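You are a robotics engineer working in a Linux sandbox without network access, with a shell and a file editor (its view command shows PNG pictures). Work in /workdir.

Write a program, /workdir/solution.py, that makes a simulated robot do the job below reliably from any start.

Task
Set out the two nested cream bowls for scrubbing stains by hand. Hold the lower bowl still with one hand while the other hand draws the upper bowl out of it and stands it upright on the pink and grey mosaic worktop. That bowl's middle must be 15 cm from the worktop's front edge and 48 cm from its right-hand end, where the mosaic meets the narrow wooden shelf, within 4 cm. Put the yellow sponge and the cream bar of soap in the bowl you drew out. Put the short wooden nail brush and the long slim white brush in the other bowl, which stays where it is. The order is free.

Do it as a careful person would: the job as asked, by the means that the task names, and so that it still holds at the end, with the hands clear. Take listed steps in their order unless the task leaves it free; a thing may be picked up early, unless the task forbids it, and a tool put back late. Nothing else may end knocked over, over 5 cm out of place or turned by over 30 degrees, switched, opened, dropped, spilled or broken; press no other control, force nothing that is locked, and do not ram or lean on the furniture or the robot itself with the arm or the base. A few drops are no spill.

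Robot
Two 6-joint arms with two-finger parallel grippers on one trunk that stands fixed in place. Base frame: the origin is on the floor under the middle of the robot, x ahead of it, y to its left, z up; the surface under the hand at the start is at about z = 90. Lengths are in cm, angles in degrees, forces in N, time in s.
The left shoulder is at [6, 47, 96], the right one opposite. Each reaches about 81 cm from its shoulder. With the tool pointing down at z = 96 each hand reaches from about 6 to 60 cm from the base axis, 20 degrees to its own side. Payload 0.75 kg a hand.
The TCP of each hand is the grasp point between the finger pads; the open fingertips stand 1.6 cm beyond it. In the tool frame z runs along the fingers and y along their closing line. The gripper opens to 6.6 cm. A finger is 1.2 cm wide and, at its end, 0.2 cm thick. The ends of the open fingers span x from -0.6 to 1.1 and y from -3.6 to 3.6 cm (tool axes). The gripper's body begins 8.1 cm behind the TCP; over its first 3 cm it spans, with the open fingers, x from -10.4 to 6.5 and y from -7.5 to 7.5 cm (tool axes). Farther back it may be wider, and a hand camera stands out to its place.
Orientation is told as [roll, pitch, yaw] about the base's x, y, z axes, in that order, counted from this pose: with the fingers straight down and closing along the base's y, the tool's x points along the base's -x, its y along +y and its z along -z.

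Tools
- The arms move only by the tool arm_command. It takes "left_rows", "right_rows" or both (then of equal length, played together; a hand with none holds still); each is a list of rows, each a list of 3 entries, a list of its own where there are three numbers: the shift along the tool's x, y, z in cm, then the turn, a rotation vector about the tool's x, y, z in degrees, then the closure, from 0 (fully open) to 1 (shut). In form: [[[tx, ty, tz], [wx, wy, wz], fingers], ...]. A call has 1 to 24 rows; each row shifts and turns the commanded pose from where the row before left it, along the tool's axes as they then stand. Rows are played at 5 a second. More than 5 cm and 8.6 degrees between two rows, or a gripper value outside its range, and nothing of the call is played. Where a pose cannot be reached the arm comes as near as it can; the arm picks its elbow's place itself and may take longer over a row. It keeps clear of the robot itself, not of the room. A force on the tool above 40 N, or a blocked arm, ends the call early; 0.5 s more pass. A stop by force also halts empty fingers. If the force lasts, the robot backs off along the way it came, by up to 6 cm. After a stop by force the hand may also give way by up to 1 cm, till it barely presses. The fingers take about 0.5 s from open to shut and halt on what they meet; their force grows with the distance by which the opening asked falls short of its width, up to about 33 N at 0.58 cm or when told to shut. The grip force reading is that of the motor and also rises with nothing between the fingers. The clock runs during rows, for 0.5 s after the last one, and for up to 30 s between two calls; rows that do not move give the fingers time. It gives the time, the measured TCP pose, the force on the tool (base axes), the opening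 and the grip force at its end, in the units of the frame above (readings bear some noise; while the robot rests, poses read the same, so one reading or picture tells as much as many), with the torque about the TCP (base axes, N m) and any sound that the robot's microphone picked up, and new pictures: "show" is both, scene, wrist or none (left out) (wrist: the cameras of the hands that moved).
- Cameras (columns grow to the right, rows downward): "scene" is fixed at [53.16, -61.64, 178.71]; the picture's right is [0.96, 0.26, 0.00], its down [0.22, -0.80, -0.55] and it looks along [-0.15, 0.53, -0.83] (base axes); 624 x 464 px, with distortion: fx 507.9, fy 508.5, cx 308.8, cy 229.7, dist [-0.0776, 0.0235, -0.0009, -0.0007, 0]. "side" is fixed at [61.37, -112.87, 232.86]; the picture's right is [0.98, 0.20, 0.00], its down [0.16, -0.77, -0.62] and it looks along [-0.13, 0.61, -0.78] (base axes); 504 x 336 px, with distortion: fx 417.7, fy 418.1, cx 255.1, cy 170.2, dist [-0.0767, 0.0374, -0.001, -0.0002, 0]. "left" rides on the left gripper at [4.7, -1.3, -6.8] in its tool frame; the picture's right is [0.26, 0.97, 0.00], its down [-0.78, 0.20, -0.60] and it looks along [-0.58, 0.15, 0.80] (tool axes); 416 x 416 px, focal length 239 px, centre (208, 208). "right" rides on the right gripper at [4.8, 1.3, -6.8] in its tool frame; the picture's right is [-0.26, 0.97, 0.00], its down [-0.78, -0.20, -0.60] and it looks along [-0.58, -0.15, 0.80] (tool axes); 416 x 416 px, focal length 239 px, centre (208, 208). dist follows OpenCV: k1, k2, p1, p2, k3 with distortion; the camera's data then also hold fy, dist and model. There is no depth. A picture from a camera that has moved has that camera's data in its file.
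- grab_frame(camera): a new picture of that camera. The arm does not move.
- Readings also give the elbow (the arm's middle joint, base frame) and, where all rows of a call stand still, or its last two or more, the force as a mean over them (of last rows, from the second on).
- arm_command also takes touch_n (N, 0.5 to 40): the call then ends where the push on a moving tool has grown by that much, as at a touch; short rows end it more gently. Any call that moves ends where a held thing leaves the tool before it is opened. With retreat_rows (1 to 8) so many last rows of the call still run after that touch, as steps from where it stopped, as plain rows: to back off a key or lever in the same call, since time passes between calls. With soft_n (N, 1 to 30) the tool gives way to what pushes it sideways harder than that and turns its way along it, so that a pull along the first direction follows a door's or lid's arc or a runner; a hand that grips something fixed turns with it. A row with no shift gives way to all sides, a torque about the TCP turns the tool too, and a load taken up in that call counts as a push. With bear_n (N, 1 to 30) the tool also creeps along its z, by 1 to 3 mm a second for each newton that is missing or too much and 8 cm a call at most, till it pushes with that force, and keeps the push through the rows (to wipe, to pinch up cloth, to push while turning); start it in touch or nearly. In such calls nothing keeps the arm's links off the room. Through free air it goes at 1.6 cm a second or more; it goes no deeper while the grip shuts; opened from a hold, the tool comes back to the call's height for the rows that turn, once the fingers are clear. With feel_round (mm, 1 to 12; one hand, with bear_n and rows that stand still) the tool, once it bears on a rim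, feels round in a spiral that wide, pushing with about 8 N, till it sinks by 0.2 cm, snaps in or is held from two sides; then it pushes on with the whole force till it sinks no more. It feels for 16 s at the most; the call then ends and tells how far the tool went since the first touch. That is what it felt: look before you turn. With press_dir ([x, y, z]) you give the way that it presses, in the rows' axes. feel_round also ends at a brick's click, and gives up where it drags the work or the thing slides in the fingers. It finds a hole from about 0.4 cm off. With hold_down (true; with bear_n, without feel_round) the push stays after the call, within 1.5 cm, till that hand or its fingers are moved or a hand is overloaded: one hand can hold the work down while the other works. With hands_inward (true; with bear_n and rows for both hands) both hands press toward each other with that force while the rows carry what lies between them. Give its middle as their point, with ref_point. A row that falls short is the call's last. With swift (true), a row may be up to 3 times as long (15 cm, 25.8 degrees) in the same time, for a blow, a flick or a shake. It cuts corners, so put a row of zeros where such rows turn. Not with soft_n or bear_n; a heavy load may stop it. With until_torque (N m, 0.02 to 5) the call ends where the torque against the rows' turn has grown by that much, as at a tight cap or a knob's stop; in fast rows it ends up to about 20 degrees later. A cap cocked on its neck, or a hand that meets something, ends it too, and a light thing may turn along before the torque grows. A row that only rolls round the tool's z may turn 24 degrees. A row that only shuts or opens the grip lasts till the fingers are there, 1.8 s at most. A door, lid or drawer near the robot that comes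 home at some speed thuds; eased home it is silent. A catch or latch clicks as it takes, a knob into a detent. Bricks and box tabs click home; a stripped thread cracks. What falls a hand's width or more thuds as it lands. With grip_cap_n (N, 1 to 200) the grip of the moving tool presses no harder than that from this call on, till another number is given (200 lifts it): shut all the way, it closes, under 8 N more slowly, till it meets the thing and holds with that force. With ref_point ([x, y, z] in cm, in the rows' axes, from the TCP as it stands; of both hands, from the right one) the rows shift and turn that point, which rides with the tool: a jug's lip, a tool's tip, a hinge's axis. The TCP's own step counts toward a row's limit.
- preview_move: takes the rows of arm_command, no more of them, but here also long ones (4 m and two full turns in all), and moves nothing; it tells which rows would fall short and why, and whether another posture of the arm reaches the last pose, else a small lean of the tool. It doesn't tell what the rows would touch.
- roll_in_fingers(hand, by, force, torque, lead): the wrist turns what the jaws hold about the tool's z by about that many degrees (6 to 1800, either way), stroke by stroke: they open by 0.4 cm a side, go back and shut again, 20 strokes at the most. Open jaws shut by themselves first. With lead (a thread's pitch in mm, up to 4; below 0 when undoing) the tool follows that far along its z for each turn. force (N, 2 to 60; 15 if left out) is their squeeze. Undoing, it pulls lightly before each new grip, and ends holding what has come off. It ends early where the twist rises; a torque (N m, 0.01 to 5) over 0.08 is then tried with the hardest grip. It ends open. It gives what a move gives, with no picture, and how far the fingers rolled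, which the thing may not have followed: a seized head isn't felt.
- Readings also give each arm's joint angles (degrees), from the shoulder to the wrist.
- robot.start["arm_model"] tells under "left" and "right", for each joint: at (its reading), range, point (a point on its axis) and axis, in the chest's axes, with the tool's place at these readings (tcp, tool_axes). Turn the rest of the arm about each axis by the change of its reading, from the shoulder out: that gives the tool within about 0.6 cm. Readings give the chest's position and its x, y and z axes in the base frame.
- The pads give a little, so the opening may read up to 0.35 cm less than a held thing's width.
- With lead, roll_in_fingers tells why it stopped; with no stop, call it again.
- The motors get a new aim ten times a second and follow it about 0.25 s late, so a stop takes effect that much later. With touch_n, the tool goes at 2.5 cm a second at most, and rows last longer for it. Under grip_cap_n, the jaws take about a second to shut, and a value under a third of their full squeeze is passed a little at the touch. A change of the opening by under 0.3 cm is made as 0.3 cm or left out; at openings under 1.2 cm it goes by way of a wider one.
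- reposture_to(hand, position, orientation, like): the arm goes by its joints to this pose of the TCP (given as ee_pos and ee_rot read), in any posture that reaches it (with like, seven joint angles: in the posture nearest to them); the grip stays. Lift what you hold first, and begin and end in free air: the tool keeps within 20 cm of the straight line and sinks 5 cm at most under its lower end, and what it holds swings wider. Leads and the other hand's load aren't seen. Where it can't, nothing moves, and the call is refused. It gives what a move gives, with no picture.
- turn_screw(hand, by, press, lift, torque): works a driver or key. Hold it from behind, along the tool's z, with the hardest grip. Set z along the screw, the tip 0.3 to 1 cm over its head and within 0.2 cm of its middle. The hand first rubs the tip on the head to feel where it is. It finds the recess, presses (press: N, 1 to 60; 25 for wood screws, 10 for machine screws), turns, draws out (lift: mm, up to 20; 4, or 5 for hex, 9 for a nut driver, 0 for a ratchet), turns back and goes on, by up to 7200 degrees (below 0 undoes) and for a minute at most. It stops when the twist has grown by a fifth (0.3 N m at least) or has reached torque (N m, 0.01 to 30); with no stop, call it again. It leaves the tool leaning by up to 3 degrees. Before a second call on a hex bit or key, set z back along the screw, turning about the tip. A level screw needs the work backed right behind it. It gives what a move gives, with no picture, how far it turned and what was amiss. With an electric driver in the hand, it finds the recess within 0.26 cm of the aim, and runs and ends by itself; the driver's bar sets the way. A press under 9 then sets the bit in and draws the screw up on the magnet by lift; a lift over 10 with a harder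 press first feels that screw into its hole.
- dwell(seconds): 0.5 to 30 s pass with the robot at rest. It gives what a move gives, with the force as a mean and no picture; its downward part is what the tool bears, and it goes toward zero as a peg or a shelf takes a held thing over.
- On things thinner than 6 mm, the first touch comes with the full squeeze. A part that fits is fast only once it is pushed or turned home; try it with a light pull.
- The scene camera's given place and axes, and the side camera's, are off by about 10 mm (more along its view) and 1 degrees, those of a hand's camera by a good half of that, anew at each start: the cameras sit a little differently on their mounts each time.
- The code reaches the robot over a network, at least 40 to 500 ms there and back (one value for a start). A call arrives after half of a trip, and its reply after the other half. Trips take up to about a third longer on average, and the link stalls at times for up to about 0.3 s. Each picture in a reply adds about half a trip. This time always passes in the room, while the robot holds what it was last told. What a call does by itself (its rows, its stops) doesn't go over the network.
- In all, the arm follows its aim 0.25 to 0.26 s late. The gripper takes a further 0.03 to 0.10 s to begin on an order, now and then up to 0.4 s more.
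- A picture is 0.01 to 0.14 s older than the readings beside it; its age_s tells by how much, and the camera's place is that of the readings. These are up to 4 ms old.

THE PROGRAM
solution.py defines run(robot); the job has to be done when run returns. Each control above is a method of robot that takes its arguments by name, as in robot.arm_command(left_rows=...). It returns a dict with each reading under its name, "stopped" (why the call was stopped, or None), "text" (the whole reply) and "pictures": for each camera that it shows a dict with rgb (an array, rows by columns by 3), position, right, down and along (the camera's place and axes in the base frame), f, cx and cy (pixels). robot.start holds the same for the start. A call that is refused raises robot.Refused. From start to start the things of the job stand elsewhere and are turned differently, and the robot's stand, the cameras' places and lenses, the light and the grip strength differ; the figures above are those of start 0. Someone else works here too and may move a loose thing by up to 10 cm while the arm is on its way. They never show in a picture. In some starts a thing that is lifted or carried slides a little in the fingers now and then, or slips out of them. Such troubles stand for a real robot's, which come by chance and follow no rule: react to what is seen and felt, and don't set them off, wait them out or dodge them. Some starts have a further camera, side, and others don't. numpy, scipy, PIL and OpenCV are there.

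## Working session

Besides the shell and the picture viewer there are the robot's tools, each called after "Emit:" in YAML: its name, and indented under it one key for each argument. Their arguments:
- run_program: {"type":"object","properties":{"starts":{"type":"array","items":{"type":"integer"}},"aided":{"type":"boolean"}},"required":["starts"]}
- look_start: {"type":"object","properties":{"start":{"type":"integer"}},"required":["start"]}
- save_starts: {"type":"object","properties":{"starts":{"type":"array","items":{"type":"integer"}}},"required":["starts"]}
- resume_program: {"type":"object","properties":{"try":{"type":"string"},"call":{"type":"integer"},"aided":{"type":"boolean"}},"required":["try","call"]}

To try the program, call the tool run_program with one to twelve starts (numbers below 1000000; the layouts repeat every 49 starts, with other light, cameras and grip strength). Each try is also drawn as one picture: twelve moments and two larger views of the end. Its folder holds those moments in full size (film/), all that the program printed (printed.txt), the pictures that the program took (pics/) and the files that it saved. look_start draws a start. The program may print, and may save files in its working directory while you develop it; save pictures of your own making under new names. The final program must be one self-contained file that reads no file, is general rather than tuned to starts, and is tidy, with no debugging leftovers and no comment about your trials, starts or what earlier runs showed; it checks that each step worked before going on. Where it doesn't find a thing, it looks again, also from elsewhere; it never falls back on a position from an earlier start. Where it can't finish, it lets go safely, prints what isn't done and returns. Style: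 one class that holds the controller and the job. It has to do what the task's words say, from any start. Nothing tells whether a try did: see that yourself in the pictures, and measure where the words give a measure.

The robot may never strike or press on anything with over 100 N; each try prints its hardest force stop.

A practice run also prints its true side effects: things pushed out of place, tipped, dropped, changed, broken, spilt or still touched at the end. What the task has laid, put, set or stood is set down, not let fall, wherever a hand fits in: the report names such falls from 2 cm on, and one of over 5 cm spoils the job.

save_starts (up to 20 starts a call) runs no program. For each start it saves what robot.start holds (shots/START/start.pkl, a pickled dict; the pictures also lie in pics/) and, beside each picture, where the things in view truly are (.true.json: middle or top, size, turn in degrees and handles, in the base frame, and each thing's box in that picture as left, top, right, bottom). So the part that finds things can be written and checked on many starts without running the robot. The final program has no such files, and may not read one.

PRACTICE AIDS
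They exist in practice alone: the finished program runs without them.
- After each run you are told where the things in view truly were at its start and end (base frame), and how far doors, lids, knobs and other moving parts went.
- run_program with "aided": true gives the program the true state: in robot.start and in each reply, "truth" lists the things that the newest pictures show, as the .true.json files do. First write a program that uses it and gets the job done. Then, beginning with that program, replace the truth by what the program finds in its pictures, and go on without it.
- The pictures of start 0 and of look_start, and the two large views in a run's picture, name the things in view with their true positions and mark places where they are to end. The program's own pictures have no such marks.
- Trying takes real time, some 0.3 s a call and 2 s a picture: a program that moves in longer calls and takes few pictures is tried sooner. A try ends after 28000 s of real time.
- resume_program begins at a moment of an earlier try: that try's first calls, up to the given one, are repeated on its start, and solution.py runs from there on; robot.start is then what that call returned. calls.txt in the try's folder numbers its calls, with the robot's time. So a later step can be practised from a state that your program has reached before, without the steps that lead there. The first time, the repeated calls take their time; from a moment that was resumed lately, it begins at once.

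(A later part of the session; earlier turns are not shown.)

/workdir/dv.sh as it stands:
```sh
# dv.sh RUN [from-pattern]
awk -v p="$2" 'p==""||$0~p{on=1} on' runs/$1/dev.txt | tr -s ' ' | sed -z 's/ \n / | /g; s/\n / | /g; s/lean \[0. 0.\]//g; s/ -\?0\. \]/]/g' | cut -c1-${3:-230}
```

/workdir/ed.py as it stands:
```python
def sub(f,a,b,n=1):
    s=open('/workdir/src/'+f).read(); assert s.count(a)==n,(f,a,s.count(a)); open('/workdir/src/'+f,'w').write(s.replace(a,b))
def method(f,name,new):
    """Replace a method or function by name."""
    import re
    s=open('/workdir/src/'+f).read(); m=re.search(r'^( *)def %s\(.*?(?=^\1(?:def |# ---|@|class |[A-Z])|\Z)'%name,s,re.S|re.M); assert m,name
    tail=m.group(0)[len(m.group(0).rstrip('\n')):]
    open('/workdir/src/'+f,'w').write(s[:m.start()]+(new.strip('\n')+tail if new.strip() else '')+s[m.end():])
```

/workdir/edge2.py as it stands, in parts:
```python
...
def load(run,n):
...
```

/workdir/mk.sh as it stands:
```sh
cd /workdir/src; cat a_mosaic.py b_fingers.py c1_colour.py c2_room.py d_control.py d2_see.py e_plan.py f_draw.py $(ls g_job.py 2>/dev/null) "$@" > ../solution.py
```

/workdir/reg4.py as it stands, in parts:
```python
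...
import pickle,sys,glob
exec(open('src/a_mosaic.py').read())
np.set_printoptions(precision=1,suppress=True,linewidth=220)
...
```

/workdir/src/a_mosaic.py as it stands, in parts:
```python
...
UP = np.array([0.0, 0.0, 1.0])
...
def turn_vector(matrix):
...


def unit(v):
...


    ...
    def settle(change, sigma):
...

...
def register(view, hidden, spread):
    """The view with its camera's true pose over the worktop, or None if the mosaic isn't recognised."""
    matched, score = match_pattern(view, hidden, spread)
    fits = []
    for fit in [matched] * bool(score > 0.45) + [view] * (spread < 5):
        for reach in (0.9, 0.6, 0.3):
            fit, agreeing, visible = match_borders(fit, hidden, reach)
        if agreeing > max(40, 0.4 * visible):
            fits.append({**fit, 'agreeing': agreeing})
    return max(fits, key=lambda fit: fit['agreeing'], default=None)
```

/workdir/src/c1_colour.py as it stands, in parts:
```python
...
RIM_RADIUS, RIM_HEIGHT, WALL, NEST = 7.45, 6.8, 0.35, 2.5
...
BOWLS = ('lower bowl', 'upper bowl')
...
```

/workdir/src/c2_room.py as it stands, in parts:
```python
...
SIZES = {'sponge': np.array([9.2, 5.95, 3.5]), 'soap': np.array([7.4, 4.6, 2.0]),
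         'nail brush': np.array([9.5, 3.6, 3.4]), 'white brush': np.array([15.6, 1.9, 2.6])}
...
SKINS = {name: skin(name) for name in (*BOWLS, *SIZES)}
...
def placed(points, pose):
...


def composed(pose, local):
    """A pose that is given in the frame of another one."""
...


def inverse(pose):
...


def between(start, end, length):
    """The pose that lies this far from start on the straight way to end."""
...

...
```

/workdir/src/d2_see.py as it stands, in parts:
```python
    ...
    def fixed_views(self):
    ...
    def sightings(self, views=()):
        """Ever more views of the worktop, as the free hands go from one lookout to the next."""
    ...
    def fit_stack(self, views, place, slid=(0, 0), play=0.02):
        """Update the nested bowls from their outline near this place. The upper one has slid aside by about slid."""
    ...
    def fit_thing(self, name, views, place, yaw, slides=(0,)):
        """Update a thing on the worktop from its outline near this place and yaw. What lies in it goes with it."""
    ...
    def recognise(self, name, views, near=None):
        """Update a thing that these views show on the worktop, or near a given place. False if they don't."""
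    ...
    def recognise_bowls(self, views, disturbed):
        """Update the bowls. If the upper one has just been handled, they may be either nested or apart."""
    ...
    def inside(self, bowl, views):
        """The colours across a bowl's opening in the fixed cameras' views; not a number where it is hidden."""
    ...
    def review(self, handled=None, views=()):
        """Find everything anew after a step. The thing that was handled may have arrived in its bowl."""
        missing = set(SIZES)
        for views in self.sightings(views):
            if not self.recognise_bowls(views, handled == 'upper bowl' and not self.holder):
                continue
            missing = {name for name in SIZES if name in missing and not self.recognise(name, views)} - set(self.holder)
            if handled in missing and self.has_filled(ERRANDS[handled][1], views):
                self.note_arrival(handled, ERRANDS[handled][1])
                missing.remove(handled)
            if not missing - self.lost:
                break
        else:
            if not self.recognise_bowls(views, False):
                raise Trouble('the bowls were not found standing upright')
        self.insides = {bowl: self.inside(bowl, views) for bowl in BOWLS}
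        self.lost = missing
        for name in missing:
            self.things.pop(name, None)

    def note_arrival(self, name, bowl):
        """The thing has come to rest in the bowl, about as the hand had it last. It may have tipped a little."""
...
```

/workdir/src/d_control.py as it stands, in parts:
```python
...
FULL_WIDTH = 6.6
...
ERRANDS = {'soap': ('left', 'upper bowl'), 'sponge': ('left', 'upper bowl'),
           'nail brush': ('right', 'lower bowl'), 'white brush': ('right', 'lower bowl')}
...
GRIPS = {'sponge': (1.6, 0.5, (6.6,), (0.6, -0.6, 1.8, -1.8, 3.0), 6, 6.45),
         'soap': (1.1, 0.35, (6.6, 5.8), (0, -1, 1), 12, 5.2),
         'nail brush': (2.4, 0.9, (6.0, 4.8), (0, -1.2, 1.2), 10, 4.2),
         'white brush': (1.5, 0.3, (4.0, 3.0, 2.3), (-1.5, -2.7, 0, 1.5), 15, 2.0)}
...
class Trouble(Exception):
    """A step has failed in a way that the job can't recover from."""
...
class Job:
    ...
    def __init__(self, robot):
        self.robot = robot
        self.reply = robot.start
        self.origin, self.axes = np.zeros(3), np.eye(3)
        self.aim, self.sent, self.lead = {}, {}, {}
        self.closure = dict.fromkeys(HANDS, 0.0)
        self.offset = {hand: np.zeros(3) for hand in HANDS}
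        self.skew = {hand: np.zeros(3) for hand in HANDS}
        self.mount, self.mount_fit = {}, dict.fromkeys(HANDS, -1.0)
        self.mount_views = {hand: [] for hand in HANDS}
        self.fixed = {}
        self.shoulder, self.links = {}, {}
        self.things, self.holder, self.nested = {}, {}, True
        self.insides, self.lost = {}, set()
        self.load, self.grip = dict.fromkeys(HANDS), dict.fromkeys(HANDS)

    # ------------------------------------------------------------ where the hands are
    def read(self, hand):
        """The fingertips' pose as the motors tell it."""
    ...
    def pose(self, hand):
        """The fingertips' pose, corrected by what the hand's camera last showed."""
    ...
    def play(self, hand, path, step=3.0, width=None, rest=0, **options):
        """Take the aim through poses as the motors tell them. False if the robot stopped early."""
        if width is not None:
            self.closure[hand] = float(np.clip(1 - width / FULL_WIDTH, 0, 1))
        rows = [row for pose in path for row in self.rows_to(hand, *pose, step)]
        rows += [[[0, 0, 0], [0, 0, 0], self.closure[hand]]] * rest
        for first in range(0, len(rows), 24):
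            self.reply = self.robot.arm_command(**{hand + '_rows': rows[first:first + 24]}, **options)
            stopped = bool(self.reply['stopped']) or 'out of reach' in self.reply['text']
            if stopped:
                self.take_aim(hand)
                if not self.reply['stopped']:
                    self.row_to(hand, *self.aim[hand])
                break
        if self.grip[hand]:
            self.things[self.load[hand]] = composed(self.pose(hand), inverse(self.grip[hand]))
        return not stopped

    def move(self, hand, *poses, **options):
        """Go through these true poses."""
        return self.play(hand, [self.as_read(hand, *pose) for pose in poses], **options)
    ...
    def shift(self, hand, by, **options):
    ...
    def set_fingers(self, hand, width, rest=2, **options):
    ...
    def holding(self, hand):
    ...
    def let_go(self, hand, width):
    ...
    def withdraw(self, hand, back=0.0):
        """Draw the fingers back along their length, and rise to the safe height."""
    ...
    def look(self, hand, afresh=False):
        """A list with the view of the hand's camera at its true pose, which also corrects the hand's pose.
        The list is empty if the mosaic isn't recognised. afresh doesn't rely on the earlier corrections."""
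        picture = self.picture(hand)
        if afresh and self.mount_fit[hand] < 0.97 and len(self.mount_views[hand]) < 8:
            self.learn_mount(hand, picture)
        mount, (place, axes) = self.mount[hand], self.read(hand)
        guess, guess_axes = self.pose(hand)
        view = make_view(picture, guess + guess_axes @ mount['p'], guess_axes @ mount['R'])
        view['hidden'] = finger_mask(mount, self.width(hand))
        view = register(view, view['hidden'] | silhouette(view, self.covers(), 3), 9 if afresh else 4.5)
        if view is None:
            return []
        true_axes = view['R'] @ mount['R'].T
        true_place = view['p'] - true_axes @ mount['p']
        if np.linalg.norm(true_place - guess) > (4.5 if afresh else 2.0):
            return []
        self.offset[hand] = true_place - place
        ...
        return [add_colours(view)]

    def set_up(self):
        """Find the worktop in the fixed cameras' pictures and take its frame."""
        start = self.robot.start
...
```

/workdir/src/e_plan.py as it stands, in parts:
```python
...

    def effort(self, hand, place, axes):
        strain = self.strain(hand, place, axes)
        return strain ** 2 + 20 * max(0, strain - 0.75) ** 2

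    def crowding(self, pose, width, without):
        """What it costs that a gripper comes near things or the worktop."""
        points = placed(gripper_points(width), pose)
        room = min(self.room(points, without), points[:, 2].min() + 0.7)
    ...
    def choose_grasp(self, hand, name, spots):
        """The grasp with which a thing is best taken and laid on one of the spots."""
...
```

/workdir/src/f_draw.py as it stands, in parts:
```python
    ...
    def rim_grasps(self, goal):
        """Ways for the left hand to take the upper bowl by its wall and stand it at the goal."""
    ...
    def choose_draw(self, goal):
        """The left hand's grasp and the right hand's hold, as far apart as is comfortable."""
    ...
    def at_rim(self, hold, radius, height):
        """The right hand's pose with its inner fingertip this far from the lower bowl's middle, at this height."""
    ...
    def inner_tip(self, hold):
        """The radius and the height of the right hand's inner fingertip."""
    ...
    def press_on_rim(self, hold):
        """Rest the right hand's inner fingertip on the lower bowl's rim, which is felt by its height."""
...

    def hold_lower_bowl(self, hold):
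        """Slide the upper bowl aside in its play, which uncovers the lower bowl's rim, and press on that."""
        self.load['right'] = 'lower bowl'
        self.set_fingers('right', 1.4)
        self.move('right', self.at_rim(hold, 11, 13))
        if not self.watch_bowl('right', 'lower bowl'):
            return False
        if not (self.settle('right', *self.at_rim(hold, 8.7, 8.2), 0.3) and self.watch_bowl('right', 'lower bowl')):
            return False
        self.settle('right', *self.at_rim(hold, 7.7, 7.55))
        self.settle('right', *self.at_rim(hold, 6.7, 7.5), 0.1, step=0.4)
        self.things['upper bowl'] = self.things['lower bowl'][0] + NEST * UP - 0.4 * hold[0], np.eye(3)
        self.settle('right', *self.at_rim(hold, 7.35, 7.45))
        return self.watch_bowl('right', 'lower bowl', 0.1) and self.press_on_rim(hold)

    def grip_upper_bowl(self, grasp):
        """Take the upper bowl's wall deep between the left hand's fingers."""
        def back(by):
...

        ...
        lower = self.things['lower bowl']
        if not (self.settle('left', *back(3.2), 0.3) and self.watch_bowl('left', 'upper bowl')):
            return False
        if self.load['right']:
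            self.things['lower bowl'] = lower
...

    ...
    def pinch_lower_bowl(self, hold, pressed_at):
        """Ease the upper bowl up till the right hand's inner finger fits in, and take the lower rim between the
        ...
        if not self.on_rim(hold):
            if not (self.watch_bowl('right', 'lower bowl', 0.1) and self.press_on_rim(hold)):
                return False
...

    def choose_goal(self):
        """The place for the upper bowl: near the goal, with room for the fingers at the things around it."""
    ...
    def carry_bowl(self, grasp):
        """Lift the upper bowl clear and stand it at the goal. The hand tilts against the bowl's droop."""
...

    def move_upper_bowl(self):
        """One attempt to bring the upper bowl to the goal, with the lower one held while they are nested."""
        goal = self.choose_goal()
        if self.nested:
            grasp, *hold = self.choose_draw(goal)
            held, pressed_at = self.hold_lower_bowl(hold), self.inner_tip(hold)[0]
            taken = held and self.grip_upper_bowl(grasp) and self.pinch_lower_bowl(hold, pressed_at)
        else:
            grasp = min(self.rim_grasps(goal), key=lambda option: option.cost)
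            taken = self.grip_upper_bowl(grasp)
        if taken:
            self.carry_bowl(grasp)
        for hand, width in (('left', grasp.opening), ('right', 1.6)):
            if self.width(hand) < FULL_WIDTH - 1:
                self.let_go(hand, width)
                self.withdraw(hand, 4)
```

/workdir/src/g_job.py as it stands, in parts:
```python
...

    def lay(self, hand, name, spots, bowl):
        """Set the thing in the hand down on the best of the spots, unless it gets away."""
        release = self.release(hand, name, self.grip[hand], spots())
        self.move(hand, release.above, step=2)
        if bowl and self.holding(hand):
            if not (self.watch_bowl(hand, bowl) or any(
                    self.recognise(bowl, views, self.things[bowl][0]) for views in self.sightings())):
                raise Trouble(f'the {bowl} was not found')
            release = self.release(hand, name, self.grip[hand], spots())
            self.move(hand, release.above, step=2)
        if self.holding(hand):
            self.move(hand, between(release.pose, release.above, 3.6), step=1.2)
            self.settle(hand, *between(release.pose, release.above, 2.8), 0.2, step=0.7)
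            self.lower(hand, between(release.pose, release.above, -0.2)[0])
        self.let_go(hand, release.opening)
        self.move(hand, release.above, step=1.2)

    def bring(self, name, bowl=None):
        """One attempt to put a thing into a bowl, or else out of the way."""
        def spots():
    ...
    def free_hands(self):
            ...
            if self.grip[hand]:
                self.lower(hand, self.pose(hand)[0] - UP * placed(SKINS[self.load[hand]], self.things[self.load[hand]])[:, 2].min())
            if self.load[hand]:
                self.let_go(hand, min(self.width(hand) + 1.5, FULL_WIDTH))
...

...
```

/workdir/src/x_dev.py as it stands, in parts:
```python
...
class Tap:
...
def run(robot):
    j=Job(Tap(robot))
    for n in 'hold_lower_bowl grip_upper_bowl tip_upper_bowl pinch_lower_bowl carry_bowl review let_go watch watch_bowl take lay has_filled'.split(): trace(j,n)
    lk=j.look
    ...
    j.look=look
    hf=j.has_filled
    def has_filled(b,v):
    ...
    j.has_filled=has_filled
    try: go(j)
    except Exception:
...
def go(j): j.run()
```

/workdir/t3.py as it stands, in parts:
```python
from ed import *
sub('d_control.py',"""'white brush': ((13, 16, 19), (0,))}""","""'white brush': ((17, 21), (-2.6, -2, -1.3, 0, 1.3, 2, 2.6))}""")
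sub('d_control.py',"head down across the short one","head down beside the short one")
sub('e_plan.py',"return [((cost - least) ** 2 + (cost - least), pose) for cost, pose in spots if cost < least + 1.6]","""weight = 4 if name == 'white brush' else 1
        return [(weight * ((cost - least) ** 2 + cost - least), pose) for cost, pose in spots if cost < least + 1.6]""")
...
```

```bash
cd /workdir && ls runs | tail -32; ls runs/021_start20; cat runs/021_start20/printed.txt; sh dv.sh 021_start20 '.' 170 | grep -v '^      [fs] ' | head -90
```

```text
017_start0
017_start4
018_start1
018_start2
018_start3
018_start5
018_start6
018_start7
019_start14
019_start2
019_start27
019_start28
019_start3
019_start7
020_start10
020_start11
020_start12
020_start13
020_start14
020_start2
020_start8
020_start9
021_start15
021_start16
021_start17
021_start18
021_start19
021_start20
021_start21
021_start22
021_start23
021_start24
calls.txt
dev.txt
film
film.png
log.pkl
pics
printed.txt
solution.py
there is no way to take the sponge; looking again
there is no way to take the sponge; looking again
Not done: the sponge is not in the upper bowl
 s stack 1.08 | s spong 1.90 | f spong n7 0.94 | s soap 2.06 | f soap n7 0.70 | s nail 2.01 | f nail n7 0.90 | s white 0.89 | f white n7 0.65
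12 16s review | lower true [15.3 29. 3.4] t0 err [-0.04 -0.04]  | upper true [15.3 29. 5.9] t0 err [-0.02 -0.1]  | sponge true [28. 46.5 1.4] t0 err [ 0.01 0.06] 0 | soap
15 25s watch_bowl right lower bowl True r [17.32 17.62 13.09] lag [-0.12 -0.01 0.28] w 1.39 | lower true [15.3 29. 3.4] t0 err [-0.06 0.04] 
17 27s watch_bowl right lower bowl True r [17.02 19.8 7.93] lag [ 0.03 -0.18 0.42] w 1.39 | lower true [15.3 29. 3.4] t0 err [-0.04 0.07] 
25 36s watch_bowl right lower bowl True r [16.53 21.36 7.1 ] lag [-0.08 0.07 0.2 ] w 1.39 | lower true [15.3 29. 3.4] t0 err [ 0.01 0.09] 
32 44s hold_lower_bowl True l [ 7.85 58.18 21.47] lag [-0.14 0.26 0.57] w 6.60 r [16.67 21.4 6.31] lag [ 0.02 -0.09 0.7 ] w 1.39 | lower true [15.3 29. 3.4] t0 err [ 0.01
36 51s look left False
38 51s watch_bowl left upper bowl True l [12.71 36.92 10.36] lag [-0.22 0.04 0.48] w 2.58 | upper true [15.3 29.4 5.9] t0 err [-0.05 -0.02] 
42 57s grip_upper_bowl True l [13.82 36.34 7.3 ] lag [-0.01 0.18 0.51] w 0.37 r [16.82 21.3 6.24] lag [ 0.16 -0.19 0.63] w 1.43 | lower true [15.3 29.1 3.4] t0 err [ 0.01
43 59s tip_upper_bowl l [13.73 36.37 7.61] lag [-0.09 0.11 -0.44] w 0.37 r [16.82 21.31 6.25] lag [ 0.16 -0.18 0.64] w 1.43 | lower true [15.3 29.1 3.4] t0 err [ 0.01 -0.
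49 67s pinch_lower_bowl True l [13.68 36.46 7.69] lag [-0.13 0.21 -0.36] w 0.37 r [16.52 22.25 6.1 ] lag [ 0.01 -0.08 0.46] w 0.61 | lower true [15.4 29.1 3.4] t0 err [-0
57 80s carry_bowl l [12.2 54.77 4.97] lag [-0.24 0.32 -0.7 ] w 0.37 r [16.52 22.26 6.07] lag [ 0.01 -0.08 0.43] w 0.61 | lower true [15.4 29.1 3.4] t0 err [-0.09 -0.01]  
58 82s let_go left l [12.29 54.64 5.15] lag [-0.16 0.19 -0.53] w 2.58
60 85s let_go right r [16.51 22.26 6.07] lag [ 0. -0.08 0.43] w 1.63 | s lower 0.61 | f stack n4 0.38 | f lower n4 0.62 | s lower 0.61 | f lower n4 0.62 | s upper 1.28 | 
67 95s review upper bowl | lower true [15.4 29.1 3.4] t0 err [ 0.03 -0.09]  | sponge true [28. 46.5 1.4] t0 err [ 0.02 0.07] 0 | soap true [11.7 62.6 1. ] t0 err [-0.02 -
69 104s watch left soap True l [ 8.9 61.16 9.31] lag [-0.13 -0.05 0.14] w 6.56 | soap true [11.7 62.6 1. ] t0 err [ 0.02 -0.06] 0 | f soap n1 0.91
72 107s watch left soap True l [11.59 62.48 4.21] lag [-0.02 -0.12 0.12] w 6.56 | soap true [11.7 62.6 1. ] t0 err [ 0.11 -0.01] 0
76 116s take left soap True l [11.44 62.54 5.52] lag [0. 0. 0.] w 2.92 | soap true [11.6 62.6 1. ] t0 err [ 0.16 -0.09 4.85] -0
78 120s let_go left l [14.24 47.84 9.72] lag [ 0.15 -0. 0.25] w 5.17
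79 121s lay left soap upper bowl l [14.23 47.84 9.7 ] lag [ 0.14 -0. 0.23] w 5.17 | soap true [11.6 62.6 1. ] t0 err [ 6.06 13.56 9.05] -4 | upper true [14.2 47.9 3.4] t0
85 126s review soap | lower true [15.4 29.1 3.4] t0 err [ 0.05 -0.07]  | sponge true [28. 46.5 1.4] t0 err [ 0.02 0.06] 0 | soap true [11.6 62.6 1. ] t0 err [ 0. -0.15] -
87 134s watch left soap True l [ 8.96 61.19 9.39] lag [ 0. -0.03 0.09] w 6.60 | soap true [11.6 62.6 1. ] t0 err [ 0.08 -0.03] 0 | f soap n1 0.91
90 137s watch left soap True l [11.33 62.51 4.1 ] lag [-0.03 -0.05 0.16] w 6.60 | soap true [11.6 62.6 1. ] t0 err [0.18 0.01] 0
94 146s take left soap True l [11.48 62.56 9.22] lag [-0.01 0.12 -0.25] w 4.73 | soap true [11.7 62.7 9.7] t1 err [ 0.26 -0.05 -0.15] -1 | f upper n1 0.95
96 148s watch_bowl left upper bowl True l [14.22 47.64 9.58] lag [0.02 0.21 0.09] w 4.73 | upper true [14.2 47.9 3.4] t0 err [-0.16 -0.11] 
108 162s let_go left l [14.17 47.83 2.5 ] lag [ 0.15 -0.05 0.88] w 5.17
109 164s lay left soap upper bowl l [14.18 47.9 9.3 ] lag [ 0.14 0.11 -0.16] w 5.17 | soap true [14.3 48. 2.8] t2 err [ 0.21 0.08] 1 | upper true [14.2 47.9 3.4] t0 err [
115 168s has_filled upper bowl True | upper true [14.2 47.9 3.4] t0 err [-0.1 -0.2] 
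115 168s review soap | lower true [15.4 29.1 3.4] t0 err [ 0.06 -0.06]  | sponge true [28. 46.5 1.4] t0 err [ 0.04 0.06] 0 | soap true [14.3 48. 2.8] t2 err [ 0.32 0.16 -
117 180s look left False | f spong n2 0.90
119 180s watch left sponge True l [29.2 59.51 10.49] lag [-0.1 0.02 0.45] w 6.56 | sponge true [28. 46.5 1.4] t0 err [ 0.05 0.04] -0
122 184s look left False | f spong n2 0.77
124 184s watch left sponge True l [28.39 48.57 3.43] lag [0.26 0.17 0.75] w 6.56 | sponge true [27.3 45.8 1.4] t0 err [ 0.22 0.07] 2
129 192s take left sponge False l [27.75 45.7 2.42] lag [1.16 1.13 2.41] w 6.46 | sponge true [26.1 45.1 1.4] t0 err [ 0.92 -1.13] 2 | s lower 0.56 | f lower n4 0.69 | s 
136 198s review sponge | lower true [15.4 29.1 3.4] t0 err [ 0.04 -0.07]  | sponge true [26.1 45.1 1.4] t0 err [ 0.06 0.05] 0 | soap true [13.6 47.6 2.8] t2 err [ 0.26 0.
138 209s look left False | f spong n2 0.87
140 209s watch left sponge True l [27.29 60.48 10.29] lag [-0.1 -0.03 0.24] w 6.56 | sponge true [26.1 45.1 1.4] t0 err [ 0.01 0.05] -0
143 213s look left False | f spong n2 0.83
145 213s watch left sponge True l [26.61 49.5 3.58] lag [0.33 0.12 0.75] w 6.56 | sponge true [25.7 44.4 1.5] t0 err [ 0.43 -0.04 -0.1 ] -5
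151 222s take left sponge False l [26.53 47.31 2.49] lag [1.42 1.51 2.52] w 6.46 | sponge true [24. 43.5 1.4] t0 err [ 1.33 -1.74] -5 | s lower 0.59 | f lower n4 0.70 | s
158 229s review sponge | lower true [15.4 29.1 3.4] t0 err [ 0.01 -0.02]  | sponge true [23.8 43.3 1.4] t0 err [ 0.08 -0.02] -33 | soap true [13.5 47.4 2.8] t2 err [ 0.2 
160 241s look left False | f spong n2 0.82
162 241s watch left sponge True l [26.32 49.92 10.42] lag [-0.07 0.01 0.57] w 6.56 | sponge true [23.8 43.3 1.4] t0 err [ 0.06 -0.07] -31
165 245s look left False | f spong n2 0.86
167 245s watch left sponge True l [25.6 46.5 4.31] lag [0.29 0.29 0.28] w 6.56 | sponge true [23.2 42.9 1.5] t0 err [ 0.2 -0.17 -0.1 ] -33
170 250s take left sponge False l [24.67 44.96 2.62] lag [0.93 0.98 2.1 ] w 6.60 | sponge true [21.8 42.4 3. ] t0 err [ 0.7 -1.57 -1.6 ] -33 | s lower 0.55 | f lower n4 0
177 258s review sponge | lower true [15.4 29.1 3.4] t0 err [ 0.03 -0.01]  | sponge true [21.8 42.4 3. ] t0 err [-0.22 -0.31 -1.6 ] -37 | soap true [12.3 47. 2.8] t2 err [
185 268s review | lower true [15.4 29.1 3.4] t0 err [ 0.03 -0.01]  | sponge true [21.8 42.4 3. ] t0 err [-0.22 -0.31 -1.6 ] -37 | soap true [12.3 47. 2.8] t2 err [ 0.12 0
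193 276s review | lower true [15.4 29.1 3.4] t0 err [ 0.04 0.01]  | sponge true [21.8 42.4 3. ] t0 err [-0.22 -0.3 -1.6 ] -37 | soap true [12.3 47. 2.8] t2 err [ 0.26 0.2
195 287s watch right nail brush True r [24.28 8.15 9.33] lag [-0.14 0.14 -0.54] w 6.60 | nail brush true [24.6 12.4 1.7] t0 err [-0.09 0.08] -0 | f nail n1 0.96
198 290s watch right nail brush True r [24.46 11.98 4.14] lag [ 0.01 -0.02 -0.42] w 5.98 | nail brush true [24.6 12.4 1.7] t0 err [-0.06 0.08] -0
204 301s take right nail brush True r [24.35 11.13 8.97] lag [-0.12 0.08 -0.81] w 3.47 | nail brush true [24.4 10.8 10. ] t1 err [ 0.08 0.04 -0.31] -1 | f lower n1 0.97
206 304s watch_bowl right lower bowl True r [14.33 28.35 9.51] lag [-0.06 -0.12 -0.32] w 3.47 | lower true [15.4 29.1 3.4] t0 err [-0.16 -0.04] 
217 316s let_go right r [14.81 29.76 2.54] lag [ 0.11 -0.08 0.27] w 4.22
218 318s lay right nail brush lower bowl r [14.01 28.73 9.03] lag [-0.03 0.15 -0.76] w 4.22 | nail brush true [15. 29.2 3.5] t7 err [ 0.12 0.42 -0.25] 1 | lower true [15.
224 322s has_filled lower bowl True | lower true [15.4 29.2 3.4] t0 err [-0.01 -0.04] 
224 322s review nail brush | lower true [15.4 29.2 3.4] t0 err [-0.01 -0.04]  | sponge true [21.8 42.4 3. ] t0 err [-0.22 -0.3 -1.6 ] -37 | soap true [12.3 47. 2.8] t2 er
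226 330s watch right white brush True r [7.29 5.04 8.61] lag [-0.08 0.07 -0.36] w 6.60 | white brush true [7.6 4.8 1.3] t0 err [-0.04 0.23] -1 | f white n1 0.86
228 332s watch right white brush True r [10.23 3.96 4.05] lag [-0.14 0.1 -0.37] w 4.22 | white brush true [7.6 4.8 1.3] t0 err [-0.11 0.22] -2
233 342s take right white brush True r [10.27 3.84 8.32] lag [-0.19 -0.01 -0.81] w 1.22 | white brush true [7.4 4.8 9.2] t1 err [-0.13 0.21 0.08] -3 | f lower n1 0.64
235 346s watch_bowl right lower bowl True r [18.5 32.02 12.12] lag [ 0.15 -0.23 -0.33] w 1.22 | lower true [15.4 29.2 3.4] t0 err [-0.08 -0.19] 
250 362s let_go right r [18.57 33.86 6.43] lag [0.05 0.16 0.4 ] w 2.01
251 364s lay right white brush lower bowl r [17.88 32.13 11.48] lag [-0.01 -0.05 -0.72] w 2.01 | white brush true [18.2 31.3 6. ] t26 err [ 0.38 -0.04 0.43] -6 | lower tr
257 368s has_filled lower bowl True | lower true [15.4 29.1 3.4] t0 err [ 0.11 0.04] 
257 368s review white brush | lower true [15.4 29.1 3.4] t0 err [ 0.11 0.04]  | sponge true [21.8 42.4 3. ] t0 err [-0.22 -0.29 -1.6 ] -37 | soap true [12.3 47. 2.8] t2 e
STOP 76 stopped in row 5 (left hand): the held thing left the tool; the commanded pose is now the measured one []
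1 stops
```

```bash
cd /workdir && cp -r src src_021 && cat > /tmp/e1.py <<'EOF'
import sys; sys.path.insert(0,'/workdir')
from ed import *
sub('a_mosaic.py',"if agreeing > max(40, 0.4 * visible):","if agreeing > max(np.clip(0.75 * visible, 26, 40), 0.4 * visible):")
sub('d_control.py',"        if np.linalg.norm(true_place - guess) > (4.5 if afresh else 2.0):\n",
 "        if np.linalg.norm(true_place - guess) > np.interp(view['agreeing'], [30, 200], [1.2 + 2 * afresh, 4.5]):\n")
sub('d_control.py',"        if afresh and self.mount_fit[hand] < 0.97 and len(self.mount_views[hand]) < 8:\n",
 "        if afresh and self.mount_fit[hand] < 0.97 and len(self.mount_views[hand]) < 8 and not self.closure[hand]:\n")
sub('d_control.py',"""    def set_up(self):
""","""    def locate(self, hand):
        \"\"\"Look from a new posture, if need be from higher up.\"\"\"
        views = self.look(hand)
        if not views:
            self.shift(hand, 4 * UP, rest=1)
            views = self.look(hand) or self.look(hand, afresh=True)
        return views

    def set_up(self):
""")
sub('d_control.py',"""        if self.grip[hand]:
            self.things[self.load[hand]] = composed(self.pose(hand), inverse(self.grip[hand]))
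        return not stopped
""","""        if self.grip[hand]:
            self.things[self.load[hand]] = composed(self.pose(hand), inverse(self.grip[hand]))
        if stopped and f'({hand} hand): the held thing left' in self.reply['text']:
            self.load[hand] = self.grip[hand] = None
        return not stopped
""")
sub('d_control.py',"""        self.insides, self.lost = {}, set()
""","""        self.insides, self.lost = {}, set()
        self.failures = []
""")
sub('e_plan.py',"""    def effort(self, hand, place, axes):
        strain = self.strain(hand, place, axes)
        return strain ** 2 + 20 * max(0, strain - 0.75) ** 2
""","""    def effort(self, hand, place, axes):
        \"\"\"What a pose costs: for the strain on the arm, and for being like one that has failed.\"\"\"
        strain = self.strain(hand, place, axes)
        alike = [np.exp(-np.sum((place - failed) ** 2) / 16 - 4 * np.sum((axes - failed_axes) ** 2))
                 for failed, failed_axes in self.failures]
        return strain ** 2 + 20 * max(0, strain - 0.75) ** 2 + 2.5 * sum(alike)
""")
EOF
python /tmp/e1.py; python - <<'EOF'
import pickle
L=pickle.load(open('/workdir/runs/021_start20/log.pkl','rb'))
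print(L[76][2]['text'][:900]); print(L[76][2]['stopped'])
EOF
```

```text
clock: 116.1
left_ee_pos: [39.64, 27.99, 97.51]
left_ee_rot: [-10.6, 6.3, 36.6]
left_wrist_force: [-1.7, -0.8, -0.6]
left_torque: [0.05, -0.1, 0.02]
left_gripper_width: 2.92
left_grasp_force: 0.0
left_joint angles: [24.0, 3.1, 0.0, 103.6, 11.6, 67.5, 57.2]
left_elbow: [12.89, 43.91, 125.61]
right_ee_pos: [36.95, -26.59, 112.72]
right_ee_rot: [-0.7, -1.1, 30.1]
right_wrist_force: [2.3, 2.1, 2.9]
right_torque: [-0.15, 0.08, -0.08]
right_gripper_width: 6.6
right_grasp_force: 0.0
right_joint angles: [33.8, 3.1, 0.0, 73.3, -0.8, 102.6, 3.4]
right_elbow: [12.3, -42.81, 125.6]
left joints allow a turn about the tool's z of: [230.0, -110.0]
chest position: [-0.02, 0.01, 96.01]
chest axes: [[1.0, 0.0, 0.0], [0.0, 1.0, 0.0], [0.0, 0.0, 1.0]]
stopped in row 5 (left hand): the held thing left the tool; the commanded pose is now the measured one
stopped in row 5 (left hand): the held thing left the tool; the commanded pose is now the measured one
```

```bash
cd /workdir && cat > /tmp/e2.py <<'EOF'
import sys; sys.path.insert(0,'/workdir')
from ed import *
method('d2_see.py','watch_bowl','''
    def watch_bowl(self, name, views, play=0.02):
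        """Update a bowl from a hand's views, or else from the fixed cameras. False if it isn't where it was."""
        views = views or self.fixed_views()
        if not self.nested:
            return self.fit_thing(name, views, self.things[name][0], 0)
        lower, upper = (self.things[bowl][0] for bowl in BOWLS)
        return self.fit_stack(views, lower, (upper - lower)[:2], play)
''')
method('d2_see.py','watch','''
    def watch(self, name, views):
        """Update a loose thing from a hand's views, or else from the fixed cameras. False if it isn't where it was."""
        was, was_axes = self.things[name]
        if not self.fit_thing(name, views or self.fixed_views(), was, turn_vector(was_axes)[2]):
            return False
        place, axes = self.things[name]
        return np.linalg.norm(place - was) < 1.2 and axes[:, 0] @ was_axes[:, 0] > np.cos(np.radians(10))
''')
method('d2_see.py','review','''
    def review(self, handled=None, views=(), laid=False):
        """Find everything anew after a step. The thing that was handled has arrived if it has left the worktop
        and its bowl has filled; where the bowl is hidden, it is enough that the hand has laid it there."""
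        missing = set(SIZES)
        for views in self.sightings(views):
            if not self.recognise_bowls(views, handled == 'upper bowl' and not self.holder):
                continue
            missing = {name for name in missing if not self.recognise(name, views)} - set(self.holder)
            filling = self.filling(ERRANDS[handled][1], views) if handled in missing else 0
            if filling > 0.025 or laid and np.isnan(filling):
                self.note_arrival(handled, ERRANDS[handled][1])
                missing.remove(handled)
            if not missing - self.lost:
                break
        else:
            if not self.recognise_bowls(views, False):
                raise Trouble('the bowls were not found standing upright')
        self.insides = {bowl: self.inside(bowl, views) for bowl in BOWLS}
        self.lost = missing
        for name in missing:
            self.things.pop(name, None)
''')
EOF
grep -n "filled" runs/02[01]_*/dev.txt | grep -v has_filled | awk '{$1="";print}' | sort | uniq -c | sort -k3 | head -80 | tr '\n' ';'
```

```text
      1  filled [0.03 0.44];      1  filled [0.09 0.46];      1  filled [0.11 0.18];      1  filled [0.11 0.38];      1  filled [0.14 0.19];      1  filled [0.14 0.43];      1  filled [0.14 0.58];      1  filled [0.15 0.15];      1  filled [0.15 0.36];      1  filled [0.15 0.7 ];      1  filled [0.16];      1  filled [0.17 0. ];      1  filled [0.18 0.13];      1  filled [0.18 0.18];      1  filled [0.18 0.31];      1  filled [0.19 0.11];      1  filled [0.19 0.28];      1  filled [0.2 0.12];      1  filled [0.2 0.55];      1  filled [0.21 0.03];      1  filled [0.23 0.26];      1  filled [0.25 0.09];      1  filled [0.25 0.16];      1  filled [0.25 0.48];      1  filled [0.27 0.12];      1  filled [0.27 0.25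];      1  filled [0.27 0.4 ];      1  filled [0.27 0.6 ];      1  filled [0.27];      1  filled [0.28 0.14];      1  filled [0.28 0.15];      1  filled [0.29 0.03];      1  filled [0.3 0.25];      1  filled [0.3 0.97];      1  filled [0.32 0.15];      1  filled [0.33 0.25];      1  filled [0.35 0.06];      1  filled [0.35 0.19];      1  filled [0.38 0.24];      1  filled [0.38 0.48];      1  filled [0.41 0.77];      1  filled [0.42 0.09];      1  filled [0.42 0.27];      1  filled [0.43 0.43];      1  filled [0.46 0.04];      1  filled [0.46 0.55];      2  filled [0.46];      1  filled [0.47 0.4 ];      1  filled [0.48 0.36];      1  filled [0.48 0.72];      1  filled [0.52 0.28];      1  filled [0.52 0.42];      1  filled [0.53 0.34];      1  filled [0.54 0.47];      1  filled [0.56 0.69];      1  filled [0.58 0.92];      1  filled [0.59 0.08];      1  filled [0.6 0.52];      1  filled [0.66 0.95];      1  filled [0.67 0.21];      1  filled [0.75 0.89];      1  filled [0.79 0.85];      1  filled [0.82 0.86];      1  filled [0.85 0.33];      1  filled [0.87 0.19];      1  filled [0.88 0.25];      1  filled [0.93 0.31];      1  filled [0.93 0.79];      1  filled [0.96 0.89];      1  filled [0.97 0.08];
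```

```bash
cd /workdir && cat > /tmp/e2.py <<'EOF'
import sys; sys.path.insert(0,'/workdir')
from ed import *
method('d2_see.py','watch_bowl','''
    def watch_bowl(self, name, views, play=0.02):
        """Update a bowl from a hand's views, or else from the fixed cameras. False if it isn't where it was."""
        views = views or self.fixed_views()
        if not self.nested:
            return self.fit_thing(name, views, self.things[name][0], 0)
        lower, upper = (self.things[bowl][0] for bowl in BOWLS)
        return self.fit_stack(views, lower, (upper - lower)[:2], play)
''')
method('d2_see.py','watch','''
    def watch(self, name, views):
        """Update a loose thing from a hand's views, or else from the fixed cameras. False if it has moved."""
        was, was_axes = self.things[name]
        if not self.fit_thing(name, views or self.fixed_views(), was, turn_vector(was_axes)[2]):
            return False
        place, axes = self.things[name]
        return np.linalg.norm(place - was) < 1.2 and axes[:, 0] @ was_axes[:, 0] > np.cos(np.radians(10))
''')
method('d2_see.py','has_filled','''
    def has_arrived(self, name, views):
        """Whether a thing was last held over its bowl, and the bowl's inside no longer looks as it did before."""
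        bowl = ERRANDS[name][1]
        change = abs(self.inside(bowl, views) - self.insides[bowl]) / [[0.12], [0.1], [0.22]]
        over = np.linalg.norm((self.things[name][0] - self.things[bowl][0])[:2]) < RIM_RADIUS
        return over and np.all(change < 1, axis=1).mean(axis=1).min() < 0.975
''')
sub('d2_see.py',"self.has_filled(ERRANDS[handled][1], views)","self.has_arrived(handled, views)")
method('f_draw.py','hold_lower_bowl','''
    def hold_lower_bowl(self, hold):
        """Slide the upper bowl aside in its play, which uncovers the lower bowl's rim, and press on that."""
        self.load['right'] = 'lower bowl'
        self.set_fingers('right', 1.4)
        self.move('right', self.at_rim(hold, 11, 13))
        views = self.locate('right')
        if not (views and self.watch_bowl('lower bowl', views) and self.settle('right', *self.at_rim(hold, 8.7, 8.2), 0.3)
                and self.watch_bowl('lower bowl', self.look('right'))):
            return False
        self.settle('right', *self.at_rim(hold, 7.7, 7.55))
        self.settle('right', *self.at_rim(hold, 6.7, 7.5), 0.1, step=0.4)
        self.things['upper bowl'] = self.things['lower bowl'][0] + NEST * UP - 0.4 * hold[0], np.eye(3)
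        self.settle('right', *self.at_rim(hold, 7.35, 7.45))
        return self.watch_bowl('lower bowl', self.look('right'), 0.1) and self.press_on_rim(hold)
''')
sub('f_draw.py',"""        if not (self.settle('left', *back(3.2), 0.3) and self.watch_bowl('left', 'upper bowl')):
            return False
""","""        views = self.locate('left')
        if not (views and self.settle('left', *back(3.2), 0.3)
                and self.watch_bowl('upper bowl', self.look('left') or views)):
            return False
""")
sub('f_draw.py',"self.watch_bowl('right', 'lower bowl', 0.1) and self.press_on_rim(hold)):","self.watch_bowl('lower bowl', self.look('right'), 0.1) and self.press_on_rim(hold)):")
method('f_draw.py','move_upper_bowl','''
    def move_upper_bowl(self):
        """One attempt to bring the upper bowl to the goal, with the lower one held while they are nested."""
        goal = self.choose_goal()
        if self.nested:
            grasp, *hold = self.choose_draw(goal)
            held, pressed_at = self.hold_lower_bowl(hold), self.inner_tip(hold)[0]
            taken = held and self.grip_upper_bowl(grasp)
            held = held and (not taken or self.pinch_lower_bowl(hold, pressed_at))
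        else:
            grasp = min(self.rim_grasps(goal), key=lambda option: option.cost)
            held, taken = True, self.grip_upper_bowl(grasp)
        if held and taken:
            self.carry_bowl(grasp)
        else:
            self.failures.append(grasp.pose if held else self.at_rim(hold, RIM_RADIUS, RIM_HEIGHT))
        for hand, width in (('left', grasp.opening), ('right', 1.6)):
            if self.width(hand) < FULL_WIDTH - 1:
                self.let_go(hand, width)
                self.withdraw(hand, 4)
''')
method('g_job.py','take','''
    def reach_for(self, hand, name, grasp):
        """Bring the open fingers round a thing, watching it on the way. False if it has moved or they don't get there."""
        planned = inverse(self.things[name])
        at, above = composed(planned, grasp.pose), composed(planned, grasp.above)

        def approach(length):
            return composed(self.things[name], between(at, above, length))

        place, axes = grasp.above
        aside = place + 3 * unit(axes[:, 0] * [1, 1, 0]) * (self.strain(hand, place + 3 * axes[:, 0], axes) < 0.8)
        self.move(hand, (aside, axes))
        views = self.locate(hand)
        if not (views and self.watch(name, views)):
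            return False
        self.move(hand, composed(self.things[name], above), approach(4), width=grasp.opening, step=1.5)
        return (self.settle(hand, *approach(3.5), 0.3) and self.watch(name, self.look(hand))
                and self.settle(hand, *approach(2.8), 0.15) and self.settle(hand, *approach(0), 0.2, step=0.7))

    def take(self, hand, name, spots):
        """Pick a thing up in a way that suits the spots. False if it has moved or got away."""
        grasp = self.choose_grasp(hand, name, spots)
        if grasp is None:
            raise Trouble(f'there is no way to take the {name}')
        planned = inverse(self.things[name])
        reached = self.reach_for(hand, name, grasp)
        if reached:
            self.set_fingers(hand, 0, rest=5, grip_cap_n=GRIPS[name][4])
            self.load[hand] = name
        if self.holding(hand):
            at, above = (composed(self.things[name], composed(planned, pose)) for pose in (grasp.pose, grasp.above))
            self.grip[hand] = grasp.grip
            self.move(hand, between(at, above, 2), above, step=1.2)
        else:
            self.failures.append(grasp.pose)
        if reached and not self.holding(hand):
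            self.let_go(hand, grasp.opening)
        return self.holding(hand)
''')
method('g_job.py','lay','''
    def lay(self, hand, name, spots, bowl):
        """Set the thing in the hand down on the best of the spots, unless it gets away."""
        release = self.release(hand, name, self.grip[hand], spots())
        self.move(hand, release.above, step=2)
        if bowl and self.holding(hand):
            searches = (self.recognise(bowl, views, self.things[bowl][0]) for views in self.sightings())
            if not (self.watch_bowl(bowl, self.locate(hand)) or any(searches)):
                raise Trouble(f'the {bowl} was not found')
        if bowl and self.holding(hand):
            release = self.release(hand, name, self.grip[hand], spots())
            self.move(hand, release.above, step=2)
        if self.holding(hand):
            self.move(hand, between(release.pose, release.above, 3.6), step=1.2)
            self.settle(hand, *between(release.pose, release.above, 2.8), 0.2, step=0.7)
            self.lower(hand, between(release.pose, release.above, -0.2)[0])
        self.let_go(hand, release.opening)
        self.move(hand, release.above, step=1.2)
''')
sub('g_job.py',"""                self.lower(hand, self.pose(hand)[0] - UP * placed(SKINS[self.load[hand]], self.things[self.load[hand]])[:, 2].min())
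""","""                height = placed(SKINS[self.load[hand]], self.things[self.load[hand]])[:, 2].min()
                self.lower(hand, self.pose(hand)[0] - height * UP)
""")
sub('x_dev.py',"take lay has_filled'","take lay has_arrived'")
s=open('/workdir/src/x_dev.py').read()
a=s.index("    hf=j.has_filled"); b=s.index("    try: go(j)")
open('/workdir/src/x_dev.py','w').write(s[:a]+s[b:])
EOF
python /tmp/e2.py && sh mk.sh x_dev.py && python -c "import solution" && grep -n "watch" src/[d-g]*.py
```

```text
src/d2_see.py:118:    def watch_bowl(self, name, views, play=0.02):
src/d2_see.py:126:    def watch(self, name, views):
src/f_draw.py:82:        if not (views and self.watch_bowl('lower bowl', views) and self.settle('right', *self.at_rim(hold, 8.7, 8.2), 0.3)
src/f_draw.py:83:                and self.watch_bowl('lower bowl', self.look('right'))):
src/f_draw.py:89:        return self.watch_bowl('lower bowl', self.look('right'), 0.1) and self.press_on_rim(hold)
src/f_draw.py:101:                and self.watch_bowl('upper bowl', self.look('left') or views)):
src/f_draw.py:120:            if not (self.watch_bowl('lower bowl', self.look('right'), 0.1) and self.press_on_rim(hold)):
src/g_job.py:5:        """Bring the open fingers round a thing, watching it on the way. False if it has moved or they don't get there."""
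src/g_job.py:16:        if not (views and self.watch(name, views)):
src/g_job.py:19:        return (self.settle(hand, *approach(3.5), 0.3) and self.watch(name, self.look(hand))
src/g_job.py:48:            if not (self.watch_bowl(bowl, self.locate(hand)) or any(searches)):
```

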